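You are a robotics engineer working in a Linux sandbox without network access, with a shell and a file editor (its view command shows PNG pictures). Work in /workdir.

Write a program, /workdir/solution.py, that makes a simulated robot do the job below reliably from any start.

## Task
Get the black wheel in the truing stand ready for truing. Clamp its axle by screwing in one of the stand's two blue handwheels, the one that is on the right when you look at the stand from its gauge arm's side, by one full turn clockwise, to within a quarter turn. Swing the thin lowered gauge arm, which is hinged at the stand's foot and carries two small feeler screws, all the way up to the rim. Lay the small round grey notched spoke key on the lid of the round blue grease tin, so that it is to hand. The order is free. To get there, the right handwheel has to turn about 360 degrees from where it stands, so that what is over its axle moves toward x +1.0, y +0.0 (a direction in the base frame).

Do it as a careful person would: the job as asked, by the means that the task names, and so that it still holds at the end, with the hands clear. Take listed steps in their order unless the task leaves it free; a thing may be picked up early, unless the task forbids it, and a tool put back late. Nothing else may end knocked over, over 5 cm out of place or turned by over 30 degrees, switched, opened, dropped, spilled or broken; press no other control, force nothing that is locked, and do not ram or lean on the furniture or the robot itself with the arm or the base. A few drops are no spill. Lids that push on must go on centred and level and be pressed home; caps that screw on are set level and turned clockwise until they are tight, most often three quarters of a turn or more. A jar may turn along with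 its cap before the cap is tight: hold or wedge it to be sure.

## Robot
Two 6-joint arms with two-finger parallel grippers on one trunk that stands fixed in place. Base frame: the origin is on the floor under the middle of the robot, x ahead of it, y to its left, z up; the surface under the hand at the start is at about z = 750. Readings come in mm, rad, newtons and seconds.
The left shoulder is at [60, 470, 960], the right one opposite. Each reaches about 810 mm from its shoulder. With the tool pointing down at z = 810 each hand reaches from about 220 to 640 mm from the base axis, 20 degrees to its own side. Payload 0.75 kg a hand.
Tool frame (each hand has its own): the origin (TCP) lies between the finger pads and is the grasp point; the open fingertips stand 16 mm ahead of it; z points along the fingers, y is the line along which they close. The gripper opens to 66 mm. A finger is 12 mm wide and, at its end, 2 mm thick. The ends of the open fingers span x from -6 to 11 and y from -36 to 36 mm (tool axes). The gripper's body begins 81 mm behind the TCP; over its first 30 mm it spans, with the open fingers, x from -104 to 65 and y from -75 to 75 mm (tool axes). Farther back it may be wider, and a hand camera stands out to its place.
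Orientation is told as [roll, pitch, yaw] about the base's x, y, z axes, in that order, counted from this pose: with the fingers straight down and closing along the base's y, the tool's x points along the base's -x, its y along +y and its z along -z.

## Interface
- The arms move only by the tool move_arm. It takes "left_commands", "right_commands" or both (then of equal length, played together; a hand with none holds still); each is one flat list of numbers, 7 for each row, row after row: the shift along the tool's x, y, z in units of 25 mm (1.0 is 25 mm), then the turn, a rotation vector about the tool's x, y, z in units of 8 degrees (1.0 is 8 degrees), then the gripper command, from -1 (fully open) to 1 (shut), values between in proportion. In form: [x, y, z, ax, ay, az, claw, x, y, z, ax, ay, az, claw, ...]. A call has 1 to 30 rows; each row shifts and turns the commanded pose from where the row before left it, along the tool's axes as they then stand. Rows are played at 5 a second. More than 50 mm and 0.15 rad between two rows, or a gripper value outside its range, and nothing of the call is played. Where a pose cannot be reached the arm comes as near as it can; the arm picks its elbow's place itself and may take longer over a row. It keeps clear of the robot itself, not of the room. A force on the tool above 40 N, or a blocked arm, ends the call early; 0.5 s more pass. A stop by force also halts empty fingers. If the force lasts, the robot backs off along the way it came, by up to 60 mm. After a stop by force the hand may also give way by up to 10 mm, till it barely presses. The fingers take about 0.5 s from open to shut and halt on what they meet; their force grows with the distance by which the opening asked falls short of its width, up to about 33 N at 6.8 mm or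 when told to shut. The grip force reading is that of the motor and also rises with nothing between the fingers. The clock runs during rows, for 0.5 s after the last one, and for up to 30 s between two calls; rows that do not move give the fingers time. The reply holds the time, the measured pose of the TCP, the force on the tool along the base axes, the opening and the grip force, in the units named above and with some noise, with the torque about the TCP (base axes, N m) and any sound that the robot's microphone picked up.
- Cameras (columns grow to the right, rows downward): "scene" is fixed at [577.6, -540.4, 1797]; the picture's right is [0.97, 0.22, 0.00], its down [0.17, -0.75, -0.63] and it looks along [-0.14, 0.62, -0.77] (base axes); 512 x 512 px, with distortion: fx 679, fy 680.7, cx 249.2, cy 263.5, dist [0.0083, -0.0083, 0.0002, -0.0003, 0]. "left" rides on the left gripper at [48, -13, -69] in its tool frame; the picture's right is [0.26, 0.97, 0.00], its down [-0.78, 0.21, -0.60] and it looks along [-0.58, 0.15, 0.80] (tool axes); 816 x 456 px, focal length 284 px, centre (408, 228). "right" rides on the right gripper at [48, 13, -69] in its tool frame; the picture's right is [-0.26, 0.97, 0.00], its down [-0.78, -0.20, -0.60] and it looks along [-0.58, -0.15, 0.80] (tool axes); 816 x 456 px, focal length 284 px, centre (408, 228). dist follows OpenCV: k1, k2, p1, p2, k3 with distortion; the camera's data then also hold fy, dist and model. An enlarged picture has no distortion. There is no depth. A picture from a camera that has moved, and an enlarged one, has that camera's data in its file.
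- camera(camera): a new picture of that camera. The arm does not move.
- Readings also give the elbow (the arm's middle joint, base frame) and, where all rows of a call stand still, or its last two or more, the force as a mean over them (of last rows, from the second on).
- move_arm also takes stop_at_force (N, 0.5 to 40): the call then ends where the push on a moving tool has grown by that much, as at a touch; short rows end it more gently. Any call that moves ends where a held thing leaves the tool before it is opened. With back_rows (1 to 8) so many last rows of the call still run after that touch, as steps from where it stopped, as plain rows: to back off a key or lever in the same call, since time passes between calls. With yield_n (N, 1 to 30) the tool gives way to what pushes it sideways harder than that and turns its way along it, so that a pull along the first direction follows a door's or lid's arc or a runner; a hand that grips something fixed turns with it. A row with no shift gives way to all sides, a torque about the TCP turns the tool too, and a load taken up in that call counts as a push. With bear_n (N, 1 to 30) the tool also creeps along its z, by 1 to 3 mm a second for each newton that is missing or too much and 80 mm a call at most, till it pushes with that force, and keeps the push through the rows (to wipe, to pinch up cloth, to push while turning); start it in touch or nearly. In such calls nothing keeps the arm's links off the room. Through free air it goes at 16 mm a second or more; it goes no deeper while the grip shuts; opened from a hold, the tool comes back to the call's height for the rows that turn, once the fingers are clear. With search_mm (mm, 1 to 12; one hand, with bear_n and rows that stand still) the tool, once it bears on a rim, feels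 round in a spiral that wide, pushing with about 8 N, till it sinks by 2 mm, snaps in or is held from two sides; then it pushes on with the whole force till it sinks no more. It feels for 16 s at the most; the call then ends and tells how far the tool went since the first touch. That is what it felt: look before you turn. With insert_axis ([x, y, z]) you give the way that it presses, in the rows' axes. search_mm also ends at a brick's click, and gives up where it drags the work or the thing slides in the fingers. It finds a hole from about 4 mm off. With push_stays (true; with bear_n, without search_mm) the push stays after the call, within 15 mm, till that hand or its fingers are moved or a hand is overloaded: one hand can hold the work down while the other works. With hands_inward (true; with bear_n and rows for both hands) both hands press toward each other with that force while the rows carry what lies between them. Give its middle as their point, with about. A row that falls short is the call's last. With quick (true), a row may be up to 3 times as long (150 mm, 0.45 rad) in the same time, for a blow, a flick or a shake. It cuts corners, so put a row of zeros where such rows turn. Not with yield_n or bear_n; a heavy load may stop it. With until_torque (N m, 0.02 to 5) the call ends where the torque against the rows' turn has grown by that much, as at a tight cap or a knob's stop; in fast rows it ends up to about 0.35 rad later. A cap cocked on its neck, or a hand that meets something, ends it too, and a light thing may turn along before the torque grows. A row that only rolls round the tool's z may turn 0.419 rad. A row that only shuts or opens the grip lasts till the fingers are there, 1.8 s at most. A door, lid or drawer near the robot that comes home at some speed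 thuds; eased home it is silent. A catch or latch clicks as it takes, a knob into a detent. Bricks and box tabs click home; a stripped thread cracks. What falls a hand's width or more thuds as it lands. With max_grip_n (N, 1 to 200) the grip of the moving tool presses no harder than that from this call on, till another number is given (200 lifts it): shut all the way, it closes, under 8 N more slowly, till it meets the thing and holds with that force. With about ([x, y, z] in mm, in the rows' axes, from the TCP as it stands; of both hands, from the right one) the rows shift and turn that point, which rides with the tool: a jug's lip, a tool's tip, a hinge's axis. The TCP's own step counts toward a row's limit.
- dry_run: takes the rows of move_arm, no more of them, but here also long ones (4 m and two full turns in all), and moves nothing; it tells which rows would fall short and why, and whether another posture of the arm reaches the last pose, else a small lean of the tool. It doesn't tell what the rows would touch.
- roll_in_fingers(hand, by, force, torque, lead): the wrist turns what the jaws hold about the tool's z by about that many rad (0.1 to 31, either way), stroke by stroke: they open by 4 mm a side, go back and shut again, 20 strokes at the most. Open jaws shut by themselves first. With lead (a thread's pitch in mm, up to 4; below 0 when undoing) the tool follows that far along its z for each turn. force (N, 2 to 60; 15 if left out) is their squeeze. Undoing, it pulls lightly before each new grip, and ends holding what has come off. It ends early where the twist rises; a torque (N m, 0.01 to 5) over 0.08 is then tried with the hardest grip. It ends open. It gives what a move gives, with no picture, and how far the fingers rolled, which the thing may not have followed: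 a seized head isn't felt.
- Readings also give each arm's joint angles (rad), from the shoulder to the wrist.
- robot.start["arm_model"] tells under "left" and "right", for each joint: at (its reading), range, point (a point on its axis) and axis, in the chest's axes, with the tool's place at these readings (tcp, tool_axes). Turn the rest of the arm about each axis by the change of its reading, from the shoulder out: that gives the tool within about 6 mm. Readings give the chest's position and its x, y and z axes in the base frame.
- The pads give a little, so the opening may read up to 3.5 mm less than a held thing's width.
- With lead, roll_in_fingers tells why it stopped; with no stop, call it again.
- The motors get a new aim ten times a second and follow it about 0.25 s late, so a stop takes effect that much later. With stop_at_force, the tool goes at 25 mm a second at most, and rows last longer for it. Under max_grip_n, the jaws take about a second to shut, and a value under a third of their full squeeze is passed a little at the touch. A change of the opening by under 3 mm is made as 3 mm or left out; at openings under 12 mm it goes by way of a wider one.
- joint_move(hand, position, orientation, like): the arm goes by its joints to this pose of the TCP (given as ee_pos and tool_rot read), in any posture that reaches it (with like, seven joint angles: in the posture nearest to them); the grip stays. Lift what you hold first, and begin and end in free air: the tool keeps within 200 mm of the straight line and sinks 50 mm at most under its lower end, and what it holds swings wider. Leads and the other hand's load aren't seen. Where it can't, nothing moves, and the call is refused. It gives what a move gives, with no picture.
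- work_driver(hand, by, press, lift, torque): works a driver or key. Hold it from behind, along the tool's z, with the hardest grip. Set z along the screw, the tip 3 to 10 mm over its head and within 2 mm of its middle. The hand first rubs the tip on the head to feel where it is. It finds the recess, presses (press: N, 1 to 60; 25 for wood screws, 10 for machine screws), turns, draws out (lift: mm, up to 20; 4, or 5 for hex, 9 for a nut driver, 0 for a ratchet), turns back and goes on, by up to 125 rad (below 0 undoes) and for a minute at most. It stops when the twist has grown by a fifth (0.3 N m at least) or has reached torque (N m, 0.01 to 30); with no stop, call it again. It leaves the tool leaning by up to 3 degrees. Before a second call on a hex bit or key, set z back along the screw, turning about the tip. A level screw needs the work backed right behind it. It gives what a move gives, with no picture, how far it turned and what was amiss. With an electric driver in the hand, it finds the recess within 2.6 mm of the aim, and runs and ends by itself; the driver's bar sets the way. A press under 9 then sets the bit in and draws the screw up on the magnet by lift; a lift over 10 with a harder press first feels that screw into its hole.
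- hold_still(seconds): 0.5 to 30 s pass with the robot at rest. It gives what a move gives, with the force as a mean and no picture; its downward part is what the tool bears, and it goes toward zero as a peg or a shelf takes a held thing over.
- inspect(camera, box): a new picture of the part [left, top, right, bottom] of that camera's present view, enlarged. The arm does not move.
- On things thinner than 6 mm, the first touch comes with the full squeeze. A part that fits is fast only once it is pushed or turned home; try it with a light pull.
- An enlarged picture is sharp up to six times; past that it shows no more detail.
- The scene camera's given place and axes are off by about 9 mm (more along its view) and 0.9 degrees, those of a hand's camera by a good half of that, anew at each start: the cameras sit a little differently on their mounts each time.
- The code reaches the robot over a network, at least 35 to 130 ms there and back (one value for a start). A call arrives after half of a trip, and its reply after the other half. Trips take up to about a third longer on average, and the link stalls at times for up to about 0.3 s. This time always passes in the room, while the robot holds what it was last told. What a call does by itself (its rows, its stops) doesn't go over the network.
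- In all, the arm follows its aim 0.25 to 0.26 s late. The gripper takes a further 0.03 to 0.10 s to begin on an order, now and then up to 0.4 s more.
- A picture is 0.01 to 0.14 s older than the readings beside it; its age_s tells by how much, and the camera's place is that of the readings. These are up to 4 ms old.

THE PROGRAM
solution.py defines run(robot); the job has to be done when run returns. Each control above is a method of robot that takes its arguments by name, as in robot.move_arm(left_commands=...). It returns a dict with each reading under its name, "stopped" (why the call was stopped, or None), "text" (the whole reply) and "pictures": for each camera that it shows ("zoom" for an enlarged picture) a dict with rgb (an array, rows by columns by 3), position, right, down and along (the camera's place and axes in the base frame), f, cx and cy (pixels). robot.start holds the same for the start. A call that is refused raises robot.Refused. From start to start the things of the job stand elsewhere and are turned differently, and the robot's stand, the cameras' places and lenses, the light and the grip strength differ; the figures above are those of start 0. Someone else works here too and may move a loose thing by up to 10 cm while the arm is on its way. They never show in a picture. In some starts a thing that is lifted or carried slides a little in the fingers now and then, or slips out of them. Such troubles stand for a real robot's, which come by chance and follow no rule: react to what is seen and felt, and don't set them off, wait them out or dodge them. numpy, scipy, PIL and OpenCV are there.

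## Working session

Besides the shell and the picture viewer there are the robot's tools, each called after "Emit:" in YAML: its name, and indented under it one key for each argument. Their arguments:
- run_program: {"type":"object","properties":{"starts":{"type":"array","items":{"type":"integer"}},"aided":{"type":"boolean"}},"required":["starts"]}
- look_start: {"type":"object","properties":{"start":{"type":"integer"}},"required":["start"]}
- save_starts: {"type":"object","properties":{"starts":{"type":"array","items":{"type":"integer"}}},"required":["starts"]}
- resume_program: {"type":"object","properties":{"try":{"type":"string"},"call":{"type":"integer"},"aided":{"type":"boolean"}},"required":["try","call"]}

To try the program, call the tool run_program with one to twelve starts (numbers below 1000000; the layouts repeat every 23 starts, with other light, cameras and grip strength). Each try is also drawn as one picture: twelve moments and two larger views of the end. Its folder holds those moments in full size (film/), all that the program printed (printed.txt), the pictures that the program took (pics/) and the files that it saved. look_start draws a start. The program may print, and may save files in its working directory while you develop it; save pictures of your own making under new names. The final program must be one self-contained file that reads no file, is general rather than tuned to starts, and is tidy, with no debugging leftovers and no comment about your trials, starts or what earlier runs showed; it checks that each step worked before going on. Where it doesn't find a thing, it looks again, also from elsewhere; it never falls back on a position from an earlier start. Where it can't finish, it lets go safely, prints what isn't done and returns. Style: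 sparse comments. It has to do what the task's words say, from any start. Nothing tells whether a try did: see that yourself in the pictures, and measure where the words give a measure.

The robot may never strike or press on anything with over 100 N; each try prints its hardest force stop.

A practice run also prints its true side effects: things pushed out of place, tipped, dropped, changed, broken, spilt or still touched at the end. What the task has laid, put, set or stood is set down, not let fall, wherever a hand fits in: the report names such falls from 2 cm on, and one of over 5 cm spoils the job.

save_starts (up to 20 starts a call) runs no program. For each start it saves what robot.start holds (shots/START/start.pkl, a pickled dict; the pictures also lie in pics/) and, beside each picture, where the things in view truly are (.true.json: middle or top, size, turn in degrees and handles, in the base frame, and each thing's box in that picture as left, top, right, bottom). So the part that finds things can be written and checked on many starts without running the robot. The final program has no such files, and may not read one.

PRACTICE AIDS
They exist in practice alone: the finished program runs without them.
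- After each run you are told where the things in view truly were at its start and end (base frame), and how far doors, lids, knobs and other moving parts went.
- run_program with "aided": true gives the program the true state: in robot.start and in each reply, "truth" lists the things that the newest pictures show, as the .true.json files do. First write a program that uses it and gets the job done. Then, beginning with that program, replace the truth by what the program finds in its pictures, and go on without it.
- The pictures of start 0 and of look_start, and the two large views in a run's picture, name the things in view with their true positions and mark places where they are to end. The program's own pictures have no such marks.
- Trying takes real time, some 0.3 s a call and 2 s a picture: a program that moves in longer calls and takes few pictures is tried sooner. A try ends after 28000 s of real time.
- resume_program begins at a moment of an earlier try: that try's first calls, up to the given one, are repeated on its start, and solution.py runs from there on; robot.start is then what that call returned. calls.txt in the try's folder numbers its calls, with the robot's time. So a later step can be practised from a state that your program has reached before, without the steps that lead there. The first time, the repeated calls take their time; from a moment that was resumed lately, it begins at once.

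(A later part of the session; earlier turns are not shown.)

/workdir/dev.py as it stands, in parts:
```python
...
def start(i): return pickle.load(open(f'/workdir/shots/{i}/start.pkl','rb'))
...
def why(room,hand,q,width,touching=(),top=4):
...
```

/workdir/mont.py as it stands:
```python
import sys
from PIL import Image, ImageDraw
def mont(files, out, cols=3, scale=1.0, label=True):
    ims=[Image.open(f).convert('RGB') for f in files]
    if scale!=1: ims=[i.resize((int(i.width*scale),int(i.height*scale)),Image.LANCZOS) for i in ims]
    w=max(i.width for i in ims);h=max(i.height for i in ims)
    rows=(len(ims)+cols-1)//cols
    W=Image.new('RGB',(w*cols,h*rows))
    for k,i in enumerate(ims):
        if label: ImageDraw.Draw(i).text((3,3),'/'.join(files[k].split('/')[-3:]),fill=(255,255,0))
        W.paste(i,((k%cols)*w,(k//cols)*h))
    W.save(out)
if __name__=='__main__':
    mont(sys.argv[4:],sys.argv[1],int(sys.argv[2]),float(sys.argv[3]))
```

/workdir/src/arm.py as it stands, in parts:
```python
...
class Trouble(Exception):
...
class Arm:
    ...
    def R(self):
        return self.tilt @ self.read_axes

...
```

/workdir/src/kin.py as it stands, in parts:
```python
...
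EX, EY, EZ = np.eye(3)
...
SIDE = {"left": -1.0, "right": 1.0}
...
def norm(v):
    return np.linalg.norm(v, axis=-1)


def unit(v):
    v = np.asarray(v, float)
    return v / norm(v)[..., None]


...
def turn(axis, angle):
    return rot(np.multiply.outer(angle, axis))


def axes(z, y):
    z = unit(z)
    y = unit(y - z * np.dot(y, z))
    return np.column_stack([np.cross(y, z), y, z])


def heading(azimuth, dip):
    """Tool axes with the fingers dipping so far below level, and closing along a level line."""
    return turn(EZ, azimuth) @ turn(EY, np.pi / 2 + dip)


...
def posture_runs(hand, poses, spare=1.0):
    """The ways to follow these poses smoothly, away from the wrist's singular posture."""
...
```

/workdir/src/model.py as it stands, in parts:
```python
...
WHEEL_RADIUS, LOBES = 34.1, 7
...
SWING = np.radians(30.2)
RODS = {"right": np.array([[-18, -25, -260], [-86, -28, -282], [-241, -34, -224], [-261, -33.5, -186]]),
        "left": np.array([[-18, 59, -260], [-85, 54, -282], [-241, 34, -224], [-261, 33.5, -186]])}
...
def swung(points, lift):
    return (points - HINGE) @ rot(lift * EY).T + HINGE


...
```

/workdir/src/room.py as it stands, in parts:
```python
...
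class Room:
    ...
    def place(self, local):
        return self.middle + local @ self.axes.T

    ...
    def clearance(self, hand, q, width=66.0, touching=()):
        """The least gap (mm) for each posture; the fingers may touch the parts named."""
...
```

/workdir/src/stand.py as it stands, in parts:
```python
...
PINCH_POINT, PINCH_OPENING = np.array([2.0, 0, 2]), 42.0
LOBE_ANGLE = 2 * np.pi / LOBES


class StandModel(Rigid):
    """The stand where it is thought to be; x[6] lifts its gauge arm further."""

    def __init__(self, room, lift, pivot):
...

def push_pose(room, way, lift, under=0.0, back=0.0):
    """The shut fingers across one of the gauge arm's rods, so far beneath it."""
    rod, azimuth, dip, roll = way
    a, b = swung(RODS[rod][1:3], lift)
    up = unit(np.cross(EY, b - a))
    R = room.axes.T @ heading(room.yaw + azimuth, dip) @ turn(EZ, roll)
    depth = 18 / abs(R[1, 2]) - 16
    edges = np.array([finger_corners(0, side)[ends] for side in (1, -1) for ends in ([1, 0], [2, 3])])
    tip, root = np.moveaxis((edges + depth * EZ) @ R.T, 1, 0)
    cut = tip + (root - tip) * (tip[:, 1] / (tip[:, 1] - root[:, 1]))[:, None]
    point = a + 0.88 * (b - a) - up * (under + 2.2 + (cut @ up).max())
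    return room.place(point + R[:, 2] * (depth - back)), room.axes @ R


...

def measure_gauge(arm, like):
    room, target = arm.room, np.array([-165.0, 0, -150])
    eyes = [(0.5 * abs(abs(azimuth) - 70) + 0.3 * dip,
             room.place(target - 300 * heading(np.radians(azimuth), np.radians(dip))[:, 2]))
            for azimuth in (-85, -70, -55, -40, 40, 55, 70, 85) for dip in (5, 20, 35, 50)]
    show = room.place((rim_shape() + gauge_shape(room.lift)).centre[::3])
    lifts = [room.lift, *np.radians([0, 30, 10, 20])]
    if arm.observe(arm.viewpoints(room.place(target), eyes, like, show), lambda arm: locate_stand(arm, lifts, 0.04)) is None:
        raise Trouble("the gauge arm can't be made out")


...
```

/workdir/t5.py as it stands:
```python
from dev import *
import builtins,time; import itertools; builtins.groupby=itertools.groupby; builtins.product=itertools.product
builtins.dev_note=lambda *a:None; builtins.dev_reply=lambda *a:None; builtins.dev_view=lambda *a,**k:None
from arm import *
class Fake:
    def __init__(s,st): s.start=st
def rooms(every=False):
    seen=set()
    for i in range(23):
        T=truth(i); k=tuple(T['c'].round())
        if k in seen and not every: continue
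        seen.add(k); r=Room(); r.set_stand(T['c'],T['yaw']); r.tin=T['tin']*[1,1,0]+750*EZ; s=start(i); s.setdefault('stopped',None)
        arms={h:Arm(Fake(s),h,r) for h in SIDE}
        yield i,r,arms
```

View /workdir/runs/020_start0/film.png

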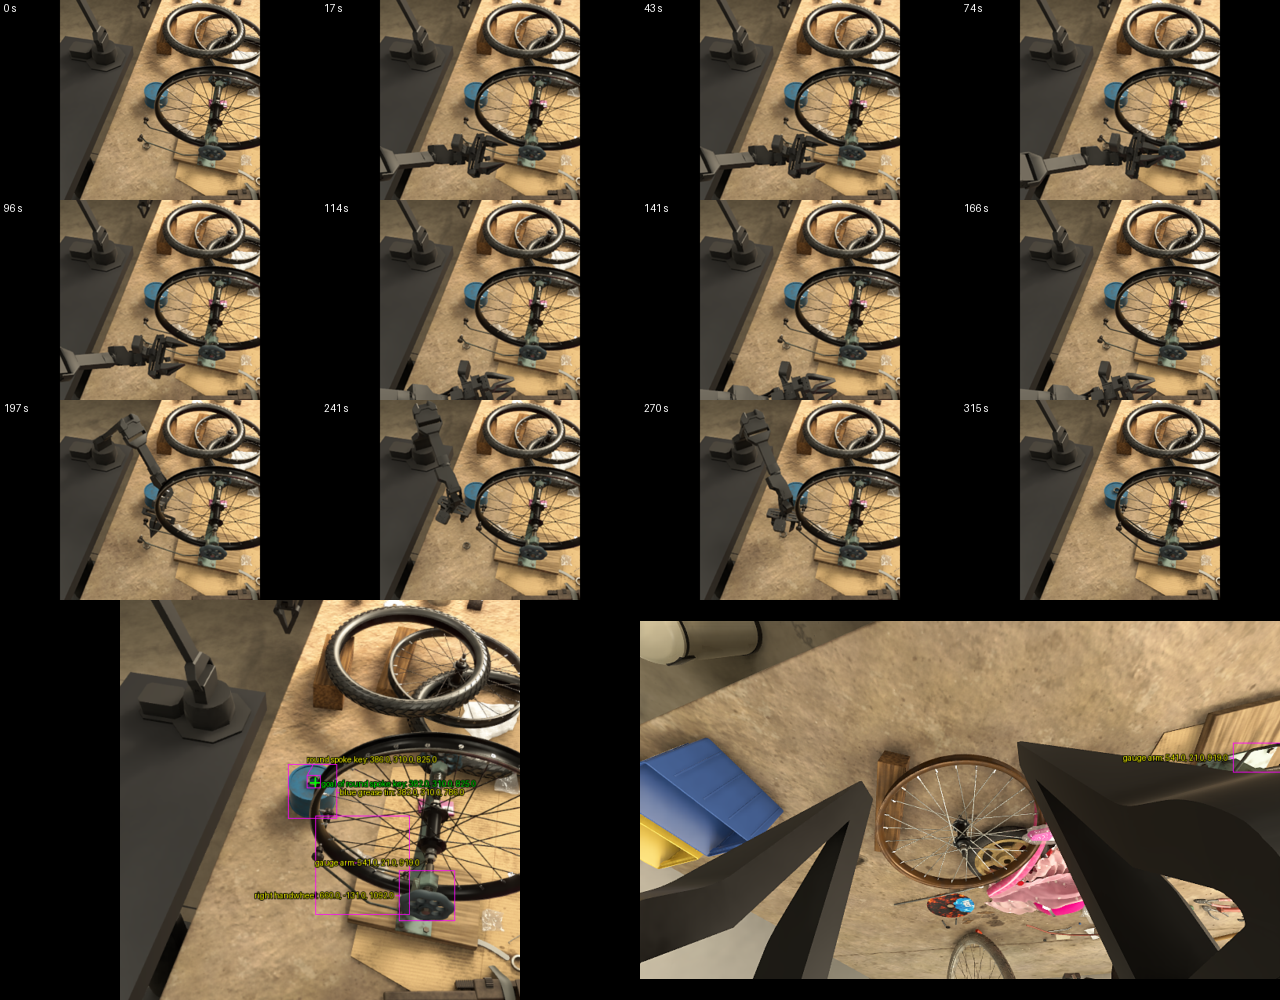

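```bash
cd /workdir && awk '/^turned 72/,/^turned 152/' runs/020_start5/dev.txt | cut -c1-170; awk '/^push plan right \[120.  24/,/^scene key/' runs/020_start5/dev.txt | cut -c1-170
```

```text
turned 72.68 moved 57.97 error 14.7
route 3 [72.  65.1 59.3 40.1]
    r 37.3 [ 306.5 -506.3 1135.5] lag [-13.  -0.  -6.  13.  -9. -14.] F [ 3. -2.  6.] w 65.9  
  arrived [-10.2  -2.2  -3.   11.   -6.3 -11.9] [-0.2 -0.8 -0.5]
view 6 stand
stand fit [-0.4 -3.2  1.2] [-0.6  0.3 -2.4] 0.72 0.24 1 gauge 30.2 0.0 0.0
  middle [ 467.8 -469.3 1091.7] tilt [ 0.6 -0.3  2.4]
    r 39.4 [ 330.7 -533.4 1118.8] lag [-1. -4. -7. 12.  3. -7.] F [0. 3. 7.] w 42.1  
      off [-0.8 -0.9  1.6] [-0.2 -0.   0.1]
    r 40.5 [ 346.9 -548.6 1103.4] lag [-0.  0. -3.  8.  3. -1.] F [-1.  2.  6.] w 42.1  
      off [-0.4 -1.2 -1.3] [-0.1  0.1 -0.3]
    r 41.7 [ 347.9 -547.9 1103.3] lag [ 2.  2. -2.  3. -0.  4.] F [3. 2. 4.] w 9.8  
TRUE right handwheel -287.7
TRUE gauge arm 30.5
    r 44.5 [ 374.3 -565.1 1120.7] lag [21.  3. 10. 10.  0. -1.] F [-11.  11. -11.] w 9.8  
TRUE right handwheel -208.7
TRUE gauge arm 30.6
      off [3.2 7.  1.2] [ 0.5 -0.4  1.2]
    r 45.2 [ 374.5 -565.2 1120.7] lag [-2. 21.  3.  3.  3. -2.] F [-2.  1. -6.] w 9.8  
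TRUE right handwheel -208.4
    r 46.9 [ 374.5 -565.3 1120.7] lag [-3. 21.  3.  4.  3. -1.] F [ 5. -0.  4.] w 41.7  
TRUE gauge arm 30.7
    r 48.1 [ 373.3 -568.  1170.7] lag [ 7.  0. 16. -6. -2.  5.] F [-12.   6. -13.] w 41.7  
      off [-0.4  0.9  0.1] [-0.2  0.  -0.2]
route 3 [27.  61.1 72.7 66.2]
    r 53.2 [ 259.1 -567.6 1113.6] lag [-4. 11. -7.  8.  8.  0.] F [5. 0. 7.] w 65.5  
  arrived [-0.7 -2.5 -3.6  5.7  4.7 -1.8] [-1.1  0.1  0.7]
view 7 stand
stand fit [ 0.4  3.3 -1.6] [-0.8  1.1 -2.1] 0.54 0.28 2 gauge 30.2 0.0 0.0
  middle [ 468.2 -465.9 1090.1] tilt [ 0.8 -1.1  2.1]
view 8 phase
phase 14.16 [41. 50. 62. 63. 62. 59. 40. 39. 35. 32. 34. 37.]
turned 152.37 moved 60.24 error 19.45
push plan right [120.  24.   0.] [-0.5  0.3  2.7 -1.9 -1.2  0.2]
route 3 [102.2  77.8 149.7  74.8]
    r 135.1 [ 512.4 -181.  1256.8] lag [  3.  36.   4. -11.   6.  14.] F [10. 10.  4.] w 65.9  
    r 136.2 [ 483.8 -227.1 1351.1] lag [   5.   29.    2.  168.    9. -173.] F [8. 8. 3.] w 65.9  
    r 137.5 [ 434.  -263.5 1408.6] lag [  5.  25.   0.  40.   7. -43.] F [11.  6.  7.] w 65.9  
    r 144.1 [ 235.5 -462.8 1084.2] lag [  0.  -5.  -2.   1.   4. -11.] F [1. 2. 6.] w 65.9  
  arrived [-2.5 -6.9  0.7 -1.3  1.  -8.8] [-0.7 -0.1  0.5]
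view 19 stand
stand fit [13.7 -1.2  7.5] [-1.2 -1.4 -1.3] 0.64 0.73 2 gauge 30.81 0.68 1.0
  middle [ 485.6 -470.7 1099.4] tilt [1.2 1.4 1.3]
route 3 [87.4 61.8 63.  18.4]
    r 151.7 [ 289.3 -382.3  860.1] lag [ 7. -5. -7. -4.  2.  1.] F [ 5. -2.  5.] w 65.9  
  arrived [ 3.6 -6.8 -3.9 -2.   4.6 -0.5] [ 1.3 -0.6  0.6]
view 20 stand
stand fit [-2.9  1.8 -9.6] [-2.9  1.2 -1.2] 0.65 0.38 2 gauge 31.59 0.63 0.86
  middle [ 482.7 -468.9 1089.8] tilt [ 2.9 -1.2  1.2]
    r 154.9 [ 287.8 -382.7  857.1] lag [ 1. 10. -5. -4.  4. -2.] F [-0.  2.  5.] w 0.0  
    r 156.1 [ 294.6 -345.8  834.8] lag [ 2. -1. -3.  6.  1. -3.] F [ 4. -3.  4.] w 0.0  
      off [0.5 0.5 0.4] [-0.3 -0.4 -0.1]
    r 157.3 [ 304.5 -315.   817. ] lag [-18.   0.  11. -18.   5.   9.] F [-14. -11.  10.] w 0.0  
TRUE gauge arm 32.0
      off [ 1.  -4.  -1.1] [-0.4  0.2 -0.1]
    r 158.1 [ 305.4 -311.5  816.7] lag [-12.   2.  -7.  -6.  13.  15.] F [  1. -12.   2.] w 0.0  
      off [ 1.9 -0.5 -1.4] [-0.4  0.4 -0.5]
    r 161.2 [ 320.6 -338.7  922. ] lag [ 0. 32. 19. -7. 10. -8.] F [ -4.  -1. -15.] w 0.0  
TRUE gauge arm 7.1
      off [-1.9 -1.4 -3.8] [-0.6  0.3  0.3]
    r 162.0 [ 321.4 -340.   926.1] lag [ 1. 27. 19. -9. 10. -6.] F [ -5.   1. -14.] w 0.0  
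TRUE gauge arm 6.3
    r 163.1 [ 315.  -330.   914.3] lag [ -4.  -2.  -6. -16.   3.  13.] F [ 0. -8.  6.] w 0.0  
TRUE gauge arm 9.3
      off [ 0.1 -1.1 -0.3] [-0.5  0.1 -0. ]
    r 164.5 [ 299.  -389.   942.3] lag [12. 24.  9.  1.  8.  1.] F [  0.   3. -10.] w 0.0  
      off [1.5 0.7 0.7] [-0.4 -0.3  0.3]
route 3 [30.3 68.1 59.1 97.5]
    r 168.4 [ 245.  -461.6 1082. ] lag [  8.   9.  14. -12.  -5.   2.] F [-2. -1. -7.] w 65.9  
  arrived [ 4.1 -9.5 -1.3 -9.6 -1.5  3.5] [-2.1  0.5  0.4]
view 21 stand
stand fit [ 4.7  9.  12. ] [ 1.5 -3.  -2. ] 0.65 0.72 2 gauge 9.04 0.71 1.0
  middle [ 487.4 -459.9 1101.8] tilt [1.5 1.9 3.1]
route 3 [76.4 65.5 64.  45.7]
    r 174.7 [ 294.7 -400.5  944.9] lag [ -2.  -4.  -7. -11.  -2.   9.] F [-0. -2.  6.] w 65.9  
  arrived [ 1.1 -5.5 -4.3 -9.4  0.9  7.4] [-0.4 -0.5  0.5]
    r 176.0 [ 294.8 -400.2  943.1] lag [  0.   5.  -7. -10.   0.   6.] F [ 2. -0.  6.] w 0.0  
    r 177.2 [ 304.4 -366.2  928.7] lag [  1.   6. -10.  -8.  -0.   1.] F [ 2. -3.  7.] w 0.0  
      off [ 0.4  0.2 -0.2] [-0.3 -0.3  0.4]
    r 178.4 [ 312.  -330.6  912. ] lag [ 0.  1. -5. -1.  2.  0.] F [ 3. -3.  6.] w 0.0  
      off [-1.4  0.5 -0.7] [-0.2  0.1 -0. ]
    r 180.4 [ 333.2 -355.8  958.4] lag [ 2. 25. 18. -5.  7. -2.] F [  0.   5. -13.] w 0.0  
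TRUE gauge arm -1.9
      off [-1.4 -0.4 -1.5] [-0.4  0.   0.2]
    r 181.1 [ 333.4 -356.2  960.6] lag [ 4. 21. 17. -6.  8.  1.] F [ -0.   4. -14.] w 0.0  
TRUE gauge arm -2.3
    r 182.3 [ 325.7 -345.8  951.2] lag [ 0. -6. -3. -7.  1. 10.] F [ 2. -3.  6.] w 0.0  
      off [-0.3  0.4  1.1] [-0.2 -0.  -0.1]
    r 183.8 [ 308.7 -405.7  978.9] lag [ 9. 17. 14.  3.  7. -1.] F [ -0.   3. -10.] w 0.0  
      off [0.2 1.2 1.6] [-0.4 -0.5  0.1]
route 3 [ 35.6  59.8  66.2 101.8]
    r 188.7 [ 227.  -438.4 1080.6] lag [14.  5. 14. -9.  8.  1.] F [ 5.  0. -9.] w 65.9  
  arrived [ 10.9 -12.1  -0.8  -7.    5.3   2.7] [-1.2  1.5  0. ]
view 22 stand
stand fit [-2.4 -0.9 -1. ] [-1.3 -1.4 -3.1] 0.61 0.71 2 gauge -2.59 0.62 0.94
  middle [ 485.  -460.8 1100.8] tilt [1.3 1.4 3.1]
route 3 [101.8  88.5 154.5 148.1]
    r 196.3 [ 250.6 -744.3 1388.4] lag [  3.  -5.  15. -26.  -9.  21.] F [-3.  8. -8.] w 65.9  
    r 197.2 [ 235.7 -758.5 1400.6] lag [ -3.  -1.  14. -27. -13.  28.] F [-4.  8. -8.] w 65.9  
    r 198.5 [ 160.  -808.7 1425.6] lag [ 1. -3. 16. -9. -9.  5.] F [ -6.   6. -10.] w 65.9  
    r 204.1 [ 143.8 -720.8 1234.6] lag [  6.  -4.  17.  -7. -10.   7.] F [ -2.  12. -18.] w 65.9  
  arrived [ 2.7 -5.8  2.1 -5.2 -6.9  4.9] [-0.2  0.2  1. ]
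scene key [array([ 359., -251.,  750.])]
```

```bash
cd /workdir && awk '{print substr($0,1,110)}' runs/020_start5/calls.txt | sed -n 74,92p; cat > solution.py <<'EOF'
import numpy as np, cv2
def run(robot):
    r=robot.camera(camera="right")["pictures"]["right"]
    s=robot.camera(camera="scene")["pictures"]["scene"]
    p=np.array(robot.start["right_ee_pos"])-s["position"]
    u=s["cx"]+s["f"]*(p@s["right"])/(p@s["along"]); v=s["cy"]+s["f"]*(p@s["down"])/(p@s["along"])
    robot.inspect(camera="scene",box=[int(max(u-50,0)),int(max(v-50,0)),int(min(u+50,511)),int(min(v+50,511))])
    print(robot.start["text"])
EOF
```

```text
74 158.1 s move_arm
75 161.2 s move_arm
76 162.0 s move_arm
77 163.1 s move_arm
78 164.5 s move_arm
79 168.4 s move_arm
80 168.4 s camera
81 174.7 s move_arm
82 176.0 s move_arm
83 177.2 s move_arm
84 178.4 s move_arm
85 180.4 s move_arm
86 181.1 s move_arm
87 182.3 s move_arm
88 183.8 s move_arm
89 188.7 s move_arm
90 188.7 s camera
91 196.3 s move_arm
92 197.2 s joint_move
```

Emit:
resume_program:
  try: "020_start5"
  call: 74

```text
start 5: the program ran to its end; ended at 159 s after 3 calls; force stops 0; side effects: gauge arm is still touched; picture: runs/021_start5/film.png
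truly, at the start (base frame, mm): right handwheel middle [370.0, -558.0, 1092.0], turned to -360.0 degrees (shut 2160.0, open -3240.0); gauge arm middle [380.0, -343.0, 856.0], turned to 30.2 degrees (shut 0.0, open 32.0); round spoke key middle [374.0, -242.0, 753.0], turned 166.0 degrees; blue grease tin middle [511.0, -11.0, 786.0], turned -87.0 degrees; spare bronze wheel middle [56.0, -867.0, 825.0], turned -123.0 degrees; spare bronze wheel axle middle [56.0, -867.0, 825.0], turned to 0.1 degrees (shut 0.0, open 360.0); hub flanges middle [56.0, -867.0, 825.0], turned to -0.2 degrees (shut 0.0, open 4.0); wheel hub middle [56.0, -867.0, 825.0], turned to -0.2 degrees (shut 0.0, open 4.0); black bicycle wheel middle [469.0, -459.0, 1098.0], turned 44.0 degrees; hub flanges middle [469.0, -459.0, 1098.0], turned to -0.3 degrees (shut 0.0, open 4.0); wheel hub middle [469.0, -459.0, 1098.0], turned to 0.4 degrees (shut 0.0, open 4.0); black bicycle wheel axle middle [469.0, -459.0, 1098.0], turned to 0.8 degrees (shut 0.0, open 360.0)
truly, at the end (base frame, mm): right handwheel middle [372.0, -555.0, 1092.0], turned to -2.0 degrees (shut 2160.0, open -3240.0); gauge arm middle [382.0, -341.0, 852.0], turned to 32.0 degrees (shut 0.0, open 32.0); round spoke key middle [374.0, -242.0, 753.0], turned 166.0 degrees; blue grease tin middle [511.0, -11.0, 786.0], turned -87.0 degrees; right feeler screw middle [259.0, -297.0, 902.0], turned to -0.0 degrees (shut 2160.0, open -1440.0); left feeler tip middle [309.0, -248.0, 906.0], slid to 0.0 (shut 6.0, open -4.0); left feeler screw middle [326.0, -231.0, 907.0], turned to 0.0 degrees (shut 2160.0, open -1440.0); spoke nipple middle [387.0, -366.0, 950.0], turned to -190.0 degrees (shut 720.0, open -900.0); spoke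 nipple middle [367.0, -343.0, 981.0], turned to -15.0 degrees (shut 720.0, open -900.0); spoke nipple middle [415.0, -389.0, 926.0], turned to -55.0 degrees (shut 720.0, open -900.0); spoke nipple middle [348.0, -331.0, 1019.0], turned to -40.0 degrees (shut 720.0, open -900.0); narrow clear bag middle [491.0, -281.0, 772.0]; spoke nipple middle [441.0, -420.0, 911.0], turned to -30.0 degrees (shut 720.0, open -900.0); truing stand middle [499.0, -450.0, 937.0], turned -136.0 degrees; thick cardboard core middle [240.0, -608.0, 787.0], turned -135.0 degrees; hub flanges middle [470.0, -458.0, 1098.0], turned to -0.3 degrees (shut 0.0, open 4.0)
truly, parts that move: right handwheel turns from 2160 (shut) to -3240 (open) degrees: -360 at the start, -360 to -2 on the way, -2 at the end; gauge arm turns from 0 (shut) to 32 (open) degrees: 30.2 at the start, 30.2 to 32 on the way, 32 at the end; spare bronze wheel axle turns from 0 (shut) to 360 (open) degrees: 0.1 at the start, 0.1 to 0.1 on the way, 0.1 at the end; hub flanges turns from 0 (shut) to 4 (open) degrees: -0.2 at the start, -0.2 to -0.2 on the way, -0.2 at the end; wheel hub turns from 0 (shut) to 4 (open) degrees: -0.2 at the start, -0.2 to -0.2 on the way, -0.2 at the end; hub flanges turns from 0 (shut) to 4 (open) degrees: -0.3 at the start, -0.3 to -0.3 on the way, -0.3 at the end; wheel hub turns from 0 (shut) to 4 (open) degrees: 0.4 at the start, 0.4 to 0.4 on the way, 0.4 at the end; black bicycle wheel axle turns from 0 (shut) to 360 (open) degrees: 0.8 at the start, 0.5 to 0.8 on the way, 0.6 at the end
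time_s: 158.1
left_ee_pos: [300.9, 469.9, 1158.1]
left_tool_rot: [0.005, 0.012, 0.002]
left_wrist_force: [-0.5, -0.2, 0.0]
left_ft_torque: [0.02, 0.0, 0.0]
left_width: 65.9
left_gripper_force: 0.1
left_joint angles: [0.005, -0.332, 0.0, 1.581, -0.005, 1.904, 0.003]
left_elbow: [19.1, 469.8, 1263.0]
right_ee_pos: [305.5, -311.5, 816.8]
right_tool_rot: [0.022, -1.089, 1.262]
right_wrist_force: [0.9, -11.8, 2.3]
right_ft_torque: [0.32, -0.08, -0.1]
right_width: 0.0
right_gripper_force: 21.3
right_joint angles: [-0.058, 0.426, 0.0, 2.656, -1.375, -1.077, 0.077]
right_elbow: [238.1, -480.0, 1209.1]
right joints allow a turn about the tool's z of: [2.967, -1.571]
chest position: [0.2, -0.1, 959.9]
chest axes: [[1.0, 0.0, 0.0001], [0.0, 1.0, 0.0003], [-0.0001, -0.0003, 1.0]]
```

Emit:
resume_program:
  try: "020_start5"
  call: 76

```text
start 5: the program ran to its end; ended at 162 s after 3 calls; force stops 0; side effects: gauge arm is still touched; picture: runs/022_start5/film.png
truly, at the start (base frame, mm): right handwheel middle [370.0, -558.0, 1092.0], turned to -360.0 degrees (shut 2160.0, open -3240.0); gauge arm middle [380.0, -343.0, 856.0], turned to 30.2 degrees (shut 0.0, open 32.0); round spoke key middle [374.0, -242.0, 753.0], turned 166.0 degrees; blue grease tin middle [511.0, -11.0, 786.0], turned -87.0 degrees; spare bronze wheel middle [56.0, -867.0, 825.0], turned -123.0 degrees; spare bronze wheel axle middle [56.0, -867.0, 825.0], turned to 0.1 degrees (shut 0.0, open 360.0); hub flanges middle [56.0, -867.0, 825.0], turned to -0.2 degrees (shut 0.0, open 4.0); wheel hub middle [56.0, -867.0, 825.0], turned to -0.2 degrees (shut 0.0, open 4.0); black bicycle wheel middle [469.0, -459.0, 1098.0], turned 44.0 degrees; hub flanges middle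 [469.0, -459.0, 1098.0], turned to -0.3 degrees (shut 0.0, open 4.0); wheel hub middle [469.0, -459.0, 1098.0], turned to 0.4 degrees (shut 0.0, open 4.0); black bicycle wheel axle middle [469.0, -459.0, 1098.0], turned to 0.8 degrees (shut 0.0, open 360.0)
truly, at the end (base frame, mm): right handwheel middle [371.0, -554.0, 1092.0], turned to -2.0 degrees (shut 2160.0, open -3240.0); gauge arm middle [394.0, -355.0, 906.0], turned to 6.2 degrees (shut 0.0, open 32.0); round spoke key middle [374.0, -242.0, 753.0], turned 166.0 degrees; blue grease tin middle [511.0, -11.0, 786.0], turned -87.0 degrees; right feeler screw middle [293.0, -337.0, 1002.0], turned to -0.0 degrees (shut 2160.0, open -1440.0); spoke nipple middle [367.0, -342.0, 982.0], turned to -15.0 degrees (shut 720.0, open -900.0); left feeler tip middle [344.0, -288.0, 1005.0], slid to 0.0 (shut 6.0, open -4.0); spoke nipple middle [349.0, -330.0, 1019.0], turned to -40.0 degrees (shut 720.0, open -900.0); left feeler screw middle [360.0, -271.0, 1007.0], turned to 0.0 degrees (shut 2160.0, open -1440.0); spoke nipple middle [341.0, -319.0, 1060.0], turned to -220.0 degrees (shut 720.0, open -900.0); spoke nipple middle [334.0, -320.0, 1103.0], turned to -75.0 degrees (shut 720.0, open -900.0); spoke nipple middle [473.0, -448.0, 905.0], turned to -240.0 degrees (shut 720.0, open -900.0); spoke nipple middle [340.0, -323.0, 1146.0], turned to -20.0 degrees (shut 720.0, open -900.0); narrow clear bag middle [492.0, -280.0, 772.0]; hub flanges middle [470.0, -458.0, 1098.0], turned to -0.3 degrees (shut 0.0, open 4.0); wheel hub middle [470.0, -458.0, 1098.0], turned to 0.4 degrees (shut 0.0, open 4.0)
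truly, parts that move: right handwheel turns from 2160 (shut) to -3240 (open) degrees: -360 at the start, -360 to -2 on the way, -2 at the end; gauge arm turns from 0 (shut) to 32 (open) degrees: 30.2 at the start, 6.2 to 32 on the way, 6.2 at the end; spare bronze wheel axle turns from 0 (shut) to 360 (open) degrees: 0.1 at the start, 0.1 to 0.1 on the way, 0.1 at the end; hub flanges turns from 0 (shut) to 4 (open) degrees: -0.2 at the start, -0.2 to -0.2 on the way, -0.2 at the end; wheel hub turns from 0 (shut) to 4 (open) degrees: -0.2 at the start, -0.2 to -0.2 on the way, -0.2 at the end; hub flanges turns from 0 (shut) to 4 (open) degrees: -0.3 at the start, -0.3 to -0.3 on the way, -0.3 at the end; wheel hub turns from 0 (shut) to 4 (open) degrees: 0.4 at the start, 0.4 to 0.4 on the way, 0.4 at the end; black bicycle wheel axle turns from 0 (shut) to 360 (open) degrees: 0.8 at the start, 0.6 to 0.8 on the way, 0.7 at the end
time_s: 162.0
left_ee_pos: [300.9, 469.9, 1158.1]
left_tool_rot: [0.005, 0.012, 0.002]
left_wrist_force: [-0.4, -0.2, 0.0]
left_ft_torque: [0.02, 0.0, 0.0]
left_width: 65.9
left_gripper_force: 0.1
left_joint angles: [0.005, -0.332, 0.0, 1.581, -0.005, 1.904, 0.003]
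left_elbow: [19.1, 469.8, 1263.0]
right_ee_pos: [321.4, -340.0, 926.1]
right_tool_rot: [0.012, -1.085, 1.285]
right_wrist_force: [-3.9, 0.0, -14.8]
right_ft_torque: [-0.2, -0.06, -0.36]
right_width: 0.0
right_gripper_force: 21.2
right_joint angles: [-0.185, -0.056, 0.0, 2.574, -1.805, -1.133, 0.702]
right_elbow: [102.1, -478.0, 1263.1]
right joints allow a turn about the tool's z of: [2.269, -3.665]
chest position: [0.2, -0.0, 959.9]
chest axes: [[1.0, 0.0, 0.0], [0.0, 1.0, 0.0001], [0.0, -0.0001, 1.0]]
```

```bash
cd /workdir && ls runs/021_start5/pics runs/022_start5/pics; python3 mont.py o.png 2 1 runs/021_start5/pics/*right.png runs/021_start5/pics/*zoom*.png runs/022_start5/pics/*right.png runs/022_start5/pics/*zoom*.png
```

```text
runs/021_start5/pics:
095_right.json
095_right.png
096_scene.json
096_scene.png
097_zoom.json
097_zoom.png

runs/022_start5/pics:
098_right.json
098_right.png
099_scene.json
099_scene.png
100_zoom.json
100_zoom.png
```

View /workdir/o.png

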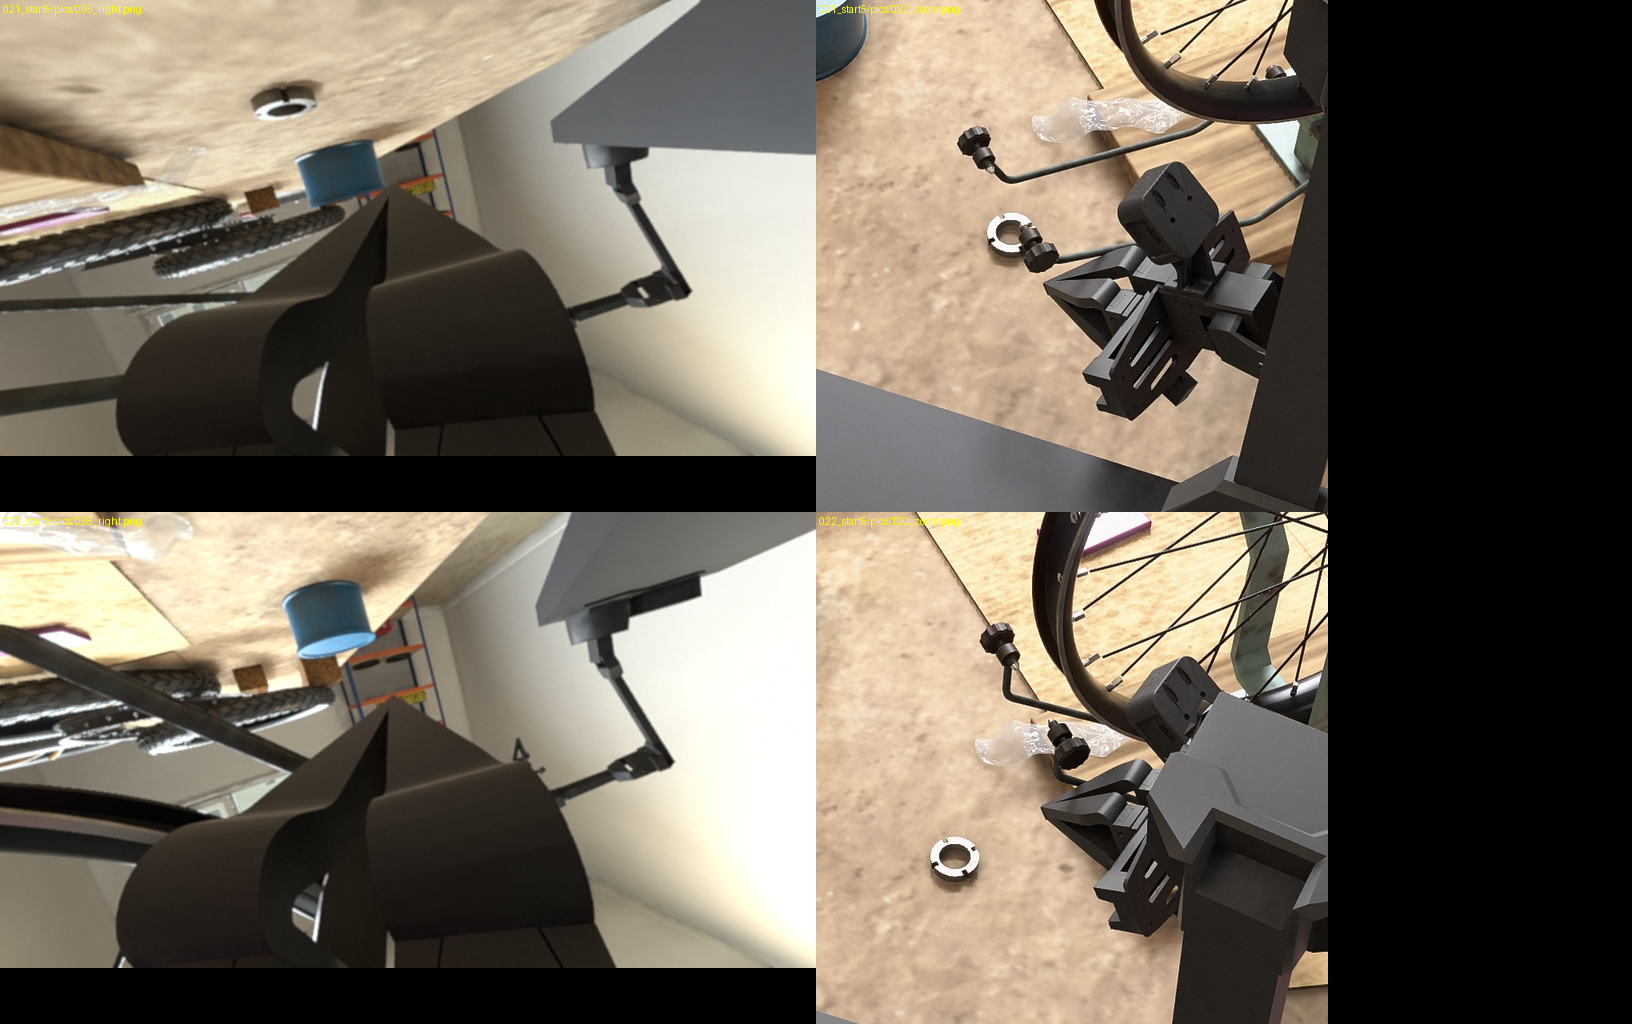

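```bash
cd /workdir && python3 - <<'EOF'
def sub(f,a,b):
    s=open(f).read(); assert s.count(a)==1,(f,a,s.count(a)); open(f,'w').write(s.replace(a,b))
s=open('src/stand.py').read()
i=s.index('def push_pose'); j=s.index('def measure_gauge')
s=s[:i]+'''def push_axes(room, way):
    return room.axes.T @ heading(room.yaw + way[1], way[2]) @ turn(EZ, way[3])


def rod_line(rod, lift):
    """The point where a rod of the gauge arm is pushed, and the way up across it."""
    a, b = swung(RODS[rod][1:3], lift)
    return a + 0.88 * (b - a), unit(np.cross(EY, b - a))


def finger_height(R, up, beyond):
    """How far the shut fingers rise over their axis in a rod's plane, their tips so far beyond it."""
    tip, root = (SHUT_EDGES + (beyond / abs(R[1, 2]) - 16) * EZ) @ R.T
    cut = tip + (root - tip) * (tip[:, 1] / (tip[:, 1] - root[:, 1]))[:, None]
    return (cut @ up).max()


def push_pose(room, way, lift, under=0.0, back=0.0):
    """The shut fingers across one of the gauge arm's rods, so far beneath it."""
    R, (point, up) = push_axes(room, way), rod_line(way[0], lift)
    point = point - up * (under + 2.2 + finger_height(R, up, 17))
    return room.place(point + R[:, 2] * (17 / abs(R[1, 2]) - 16 - back)), room.axes @ R


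def plan_push(room):
    """The hand and the way to push the gauge arm up, and the posture in front of it."""
    plans, lift = [], room.lift
    stations = [(lift, 18, 78), (lift, 18, 35), (lift, 18, 0), ((lift + SWING) / 2, 0, 0), (SWING, -5, 0), (SWING, 20, 70)]
    angles = product(np.radians(range(50, 131, 10)), np.radians([8, 16, 24, 32]), np.radians([0, 20, 35, 50]))
    for hand, (azimuth, dip, roll) in product(SIDE, angles):
        way = hand, SIDE[hand] * azimuth, dip, SIDE[hand] * roll * ROLL_SIGN
        rise = max(finger_height(push_axes(room, way), rod_line(hand, at)[1], 25) for at in (lift, SWING))
        for run in posture_runs(hand, [push_pose(room, way, *station) for station in stations]):
            gaps = []
            for station, q in zip(stations, run):
                room.lift = station[0]
                gaps.append(room.clearance(hand, q, 0.0, touching=("rods", "feelers", "wheel"))[0])
            room.lift = lift
            if min(gaps) > 10:
                ease = 15 * min(np.abs(run[:, 4]).min(), 0.7) + 25 * min(run[:, 2].min(), 1.0) - norm(run[0, 3:])
                ease -= 40 * max(run[:, 2].max() - 2.6, 0) + rise
                plans.append((min(*gaps, 35) + ease, way, run[0]))
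                ALL.append((plans[-1][0], way[0], np.degrees(way[1:]), rise, min(gaps), run[:, 2].max()))
    if not plans:
        raise Trouble("the gauge arm is out of reach")
    return max(plans, key=lambda plan: plan[0])[1:]


'''+s[j:]
s=s.replace("LOBE_ANGLE = 2 * np.pi / LOBES\n","""LOBE_ANGLE = 2 * np.pi / LOBES
SHUT_EDGES = np.array([[[8.2, 2, 16], [8.2, -2, 16], [-2.1, 2, 16], [-2.1, -2, 16]],
                       [[17, 25, -34], [17, -25, -34], [-19.6, 25, -34], [-19.6, -25, -34]]])
ROLL_SIGN=1
ALL=[]
""")
open('src/stand.py','w').write(s)
EOF
cat > t15.py <<'EOF'
from t5 import *
import stand
from stand import *
for i,r,A in rooms():
    if i in (3,9,10,15,18): continue
    if i==0:
        for h in SIDE:
            for az in (70,90,120):
                print(h,az,[[round(float(finger_height(push_axes(r,(h,SIDE[h]*np.radians(az),.3,SIDE[h]*np.radians(ro))),rod_line(h,l)[1],25))) for l in (0,SWING)] for ro in (-50,-35,-20,0,20,35,50)])
    stand.ALL.clear()
    for sg in (1,-1):
        stand.ROLL_SIGN=sg
        plan_push(r)
    print(i)
    for p in sorted(stand.ALL,key=lambda p:-p[0])[:6]: print('   ',round(p[0],1),p[1],p[2],np.array(p[3:]))
EOF
python3 t15.py
```

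```text
left 70 [[21, 15], [21, 17], [18, 18], [14, 17], [17, 15], [20, 12], [21, 14]]
left 90 [[20, 16], [21, 18], [21, 20], [17, 20], [13, 18], [17, 15], [20, 13]]
left 120 [[24, 34], [28, 29], [32, 31], [32, 37], [27, 37], [19, 32], [22, 25]]
right 70 [[24, 16], [23, 19], [20, 20], [15, 18], [19, 16], [23, 13], [24, 16]]
right 90 [[23, 17], [24, 20], [23, 22], [19, 22], [15, 19], [20, 15], [23, 15]]
right 120 [[27, 37], [34, 30], [38, 37], [38, 43], [30, 41], [21, 34], [26, 25]]
0
    45.6 right [70.  8. 35.] [18.16 29.84  2.13]
    45.1 right [70. 16. 20.] [18.52 30.8   2.13]
    45.0 right [70.  8. 20.] [15.15 26.08  2.13]
    44.9 left [-50.   8.  35.] [20.13 31.43  2.33]
    44.8 left [-100.   24.  -35.] [19.13 30.87  1.72]
    44.7 left [-100.   24.  -35.] [19.13 30.87  1.72]
1
    46.3 left [-100.   16.  -20.] [20.47 33.52  2.  ]
    45.6 left [-100.   16.  -20.] [20.47 33.52  2.  ]
    45.6 left [-100.   24.  -20.] [22.61 36.15  2.  ]
    45.5 right [70.  8. 35.] [18.16 29.84  2.14]
    45.1 left [-100.   24.  -20.] [22.61 36.15  2.  ]
    44.9 right [70.  8. 20.] [15.15 26.08  2.14]
5
    -3.0 right [120.  24. -50.] [42.93 12.08  2.74]
    -9.4 right [120.  24.  20.] [48.58 11.38  2.74]
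6
    50.8 left [-100.   16.  -35.] [17.28 39.71  1.62]
    50.6 left [-100.   16.  -35.] [17.28 39.71  1.62]
    49.6 left [-90.  24. -20.] [18.79 35.43  1.8 ]
    49.3 left [-90.  16. -20.] [17.43 33.17  1.82]
    49.1 left [-90.  16.  -0.] [19.57 38.12  1.83]
    49.1 left [-90.  16.   0.] [19.57 38.12  1.83]
7
    45.1 right [70.  8. 35.] [18.16 29.84  2.  ]
    44.6 right [70.  8. 20.] [15.15 26.08  2.  ]
    43.7 right [70. 16. 20.] [18.52 30.8   1.99]
    43.2 right [ 70.   8. -35.] [19.45 28.99  2.  ]
    41.3 right [70. 16. 20.] [18.52 30.8   1.99]
    40.6 right [ 60.   8. -35.] [20.12 28.36  2.05]
```

```bash
cd /workdir && cat > t19.py <<'EOF'
from t5 import *
from stand import *
for i,r,A in rooms():
    if i not in (5,15,18): continue
    print(i,r.middle)
    hand='right'; lift=0.; out=[]
    stations = [(lift, 18, 70), (lift, 18, 35), (lift, 18, 0), ((lift + SWING) / 2, 0, 0), (SWING, -5, 0), (SWING, 20, 70)]
    for az,dip,roll in product(range(90,131,10),(16,24,32,40,48),range(-180,180,15)):
        way=hand,*np.radians([az,dip,roll])
        rise = max(finger_height(push_axes(r, way), rod_line(hand, at)[1], 25) for at in (lift, SWING))
        for run in posture_runs(hand, [push_pose(r, way, *s) for s in stations],0.6):
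            g=[]
            for s,q in zip(stations,run):
                r.lift=s[0]; g.append(why(r,hand,q,0.,("rods","feelers","wheel"),1)[0]+(s[1:],))
            r.lift=0
            out.append((min(min(g)[0],30)-rise,az,dip,roll,round(rise),min(g),round(run[:,2].max(),2)))
    for o in sorted(out,reverse=True)[:14]: print('  ',*o[1:])
EOF
python3 t19.py
```

```text
5 [ 468.71 -459.29 1098.4 ]
   110 24 30 28 (6, 'trunk', 13, (18, 70)) 2.87
   110 24 30 28 (6, 'trunk', 13, (18, 70)) 2.87
   110 24 45 27 (2, 'trunk', 13, (18, 70)) 2.88
   110 24 45 27 (2, 'trunk', 13, (18, 70)) 2.88
   110 24 15 34 (6, 'clutter right', 8, (18, 70)) 2.88
   120 24 45 32 (2, 'wheel', 12, (-5, 0)) 2.74
   120 24 45 32 (2, 'wheel', 12, (-5, 0)) 2.74
   110 32 30 34 (4, 'wheel', 12, (-5, 0)) 2.88
   110 32 30 34 (4, 'wheel', 12, (-5, 0)) 2.88
   120 24 -45 41 (10, 'trunk', 17, (18, 35)) 2.74
   110 24 60 33 (1, 'trunk', 13, (18, 35)) 2.88
   110 24 60 33 (1, 'trunk', 13, (18, 35)) 2.88
   110 32 45 37 (3, 'wheel', 12, (-5, 0)) 2.89
   110 32 45 37 (3, 'wheel', 12, (-5, 0)) 2.89
15 [ 504.71 -494.29 1098.4 ]
   100 32 30 27 (12, 'feelers', 17, (18, 0)) 2.85
   100 32 30 27 (12, 'feelers', 17, (18, 0)) 2.85
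   100 24 30 21 (5, 'clutter right', 8, (18, 70)) 2.86
   100 24 30 21 (5, 'clutter right', 8, (18, 70)) 2.86
   100 32 15 31 (14, 'feelers', 11, (-5, 0)) 2.85
   110 24 30 28 (10, 'clutter right', 8, (18, 70)) 2.71
   110 24 30 28 (10, 'clutter right', 8, (18, 70)) 2.71
   120 24 -135 27 (8, 'trunk', 12, (18, 70)) 2.58
   120 24 -135 27 (8, 'trunk', 12, (18, 70)) 2.58
   100 24 15 26 (6, 'clutter right', 8, (18, 70)) 2.86
   110 24 45 27 (6, 'clutter right', 8, (18, 70)) 2.71
   110 24 45 27 (6, 'clutter right', 8, (18, 70)) 2.71
   120 32 -135 31 (8, 'wheel', 13, (-5, 0)) 2.6
   120 32 -135 31 (8, 'wheel', 13, (-5, 0)) 2.6
18 [ 504.71 -424.29 1098.4 ]
   100 32 30 27 (12, 'feelers', 17, (18, 0)) 2.89
   100 32 30 27 (12, 'feelers', 17, (18, 0)) 2.89
   100 24 30 21 (5, 'clutter right', 8, (18, 70)) 2.92
   100 24 30 21 (5, 'clutter right', 8, (18, 70)) 2.92
   100 32 15 31 (14, 'feelers', 11, (-5, 0)) 2.89
   110 24 30 28 (10, 'clutter right', 8, (18, 70)) 2.79
   110 24 30 28 (10, 'clutter right', 8, (18, 70)) 2.79
   120 24 -135 27 (8, 'trunk', 12, (18, 70)) 2.65
   120 24 -135 27 (8, 'trunk', 12, (18, 70)) 2.65
   100 24 15 26 (6, 'clutter right', 8, (18, 70)) 2.92
   110 24 45 27 (6, 'clutter right', 8, (18, 70)) 2.79
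   110 24 45 27 (6, 'clutter right', 8, (18, 70)) 2.79
   120 32 -135 31 (8, 'wheel', 13, (-5, 0)) 2.65
   120 32 -135 31 (8, 'wheel', 13, (-5, 0)) 2.65
```

```bash
cd /workdir && cat > t19.py <<'EOF'
from t5 import *
from stand import *
for i,r,A in rooms():
  if i not in (5,15,18): continue
  for stations in ([(0, 18, 75), (0, 18, 35), (0, 18, 0)],[(SWING, -5, 0), (SWING, 20, 35),(SWING, 20, 70)]):
    print(i,r.middle,stations[0])
    hand='right'; out=[]
    for az,dip,roll in product(range(70,131,10),(-8,0,8,16,24,32,40,48),range(-15,61,15)):
        way=hand,*np.radians([az,dip,roll])
        rise = finger_height(push_axes(r, way), rod_line(hand, stations[0][0])[1], 25)
        for run in posture_runs(hand, [push_pose(r, way, *s) for s in stations],0.6)[:1]:
            g=[]
            for s,q in zip(stations,run):
                r.lift=s[0]; g.append(why(r,hand,q,0.,("rods","feelers","wheel"),1)[0]+(s[1:],))
            r.lift=0
            out.append((min(min(g)[0],30)-rise- 40 * max(run[:, 2].max() - 2.6, 0),az,dip,roll,round(rise),min(g),round(run[:,2].max(),2)))
    for o in sorted(out,reverse=True)[:6]: print('  ',*o[1:])
EOF
python3 t19.py
```

```text
5 [ 468.71 -459.29 1098.4 ] (0, 18, 75)
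   130 48 0 19 (8, 'wheel', 14, (18, 35)) 2.59
   110 32 30 25 (15, 'feelers', 17, (18, 0)) 2.88
   120 24 30 29 (11, 'clutter', 18, (18, 75)) 2.73
   110 24 30 19 (6, 'trunk', 13, (18, 75)) 2.87
   120 24 45 28 (9, 'clutter', 18, (18, 75)) 2.73
   110 32 15 36 (18, 'trunk', 13, (18, 75)) 2.89
5 [ 468.71 -459.29 1098.4 ] (np.float64(0.5270894341022875), -5, 0)
   110 8 60 17 (31, 'posts', 12, (-5, 0)) 2.79
   110 8 45 18 (38, 'handwheel', 12, (20, 70)) 2.8
   110 16 45 19 (31, 'feelers', 17, (-5, 0)) 2.78
   100 16 45 15 (32, 'feelers', 17, (-5, 0)) 2.89
   100 8 45 14 (37, 'mounts', 7, (20, 70)) 2.93
   100 8 60 16 (37, 'feelers', 17, (-5, 0)) 2.93
15 [ 504.71 -494.29 1098.4 ] (0, 18, 75)
   130 48 0 19 (8, 'wheel', 14, (18, 35)) 2.47
   100 32 15 25 (22, 'feelers', 17, (18, 0)) 2.85
   110 24 30 19 (10, 'clutter right', 8, (18, 75)) 2.71
   110 32 15 36 (26, 'feelers', 17, (18, 0)) 2.73
   110 32 30 25 (15, 'feelers', 17, (18, 0)) 2.72
   120 24 30 29 (11, 'clutter', 18, (18, 75)) 2.58
15 [ 504.71 -494.29 1098.4 ] (np.float64(0.5270894341022875), -5, 0)
   110 8 60 17 (31, 'posts', 12, (-5, 0)) 2.63
   110 8 45 18 (38, 'handwheel', 12, (20, 70)) 2.63
   110 16 45 19 (31, 'feelers', 17, (-5, 0)) 2.62
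   100 16 45 15 (32, 'feelers', 17, (-5, 0)) 2.74
   100 8 45 14 (39, 'clutter right', 9, (20, 70)) 2.76
   100 8 60 16 (37, 'feelers', 17, (-5, 0)) 2.76
18 [ 504.71 -424.29 1098.4 ] (0, 18, 75)
   130 48 0 19 (8, 'wheel', 14, (18, 35)) 2.45
   100 32 15 25 (22, 'feelers', 17, (18, 0)) 2.9
   110 32 15 36 (26, 'feelers', 17, (18, 0)) 2.79
   110 24 30 19 (10, 'clutter right', 8, (18, 75)) 2.79
   110 32 30 25 (15, 'feelers', 17, (18, 0)) 2.78
   120 24 30 29 (11, 'clutter', 18, (18, 75)) 2.65
18 [ 504.71 -424.29 1098.4 ] (np.float64(0.5270894341022875), -5, 0)
   110 8 60 17 (31, 'posts', 12, (-5, 0)) 2.73
   110 8 45 18 (38, 'handwheel', 12, (20, 70)) 2.73
   110 16 45 19 (31, 'feelers', 17, (-5, 0)) 2.71
   100 16 45 15 (32, 'feelers', 17, (-5, 0)) 2.84
   100 8 45 14 (39, 'clutter right', 9, (20, 70)) 2.88
   100 8 60 16 (37, 'feelers', 17, (-5, 0)) 2.88
```

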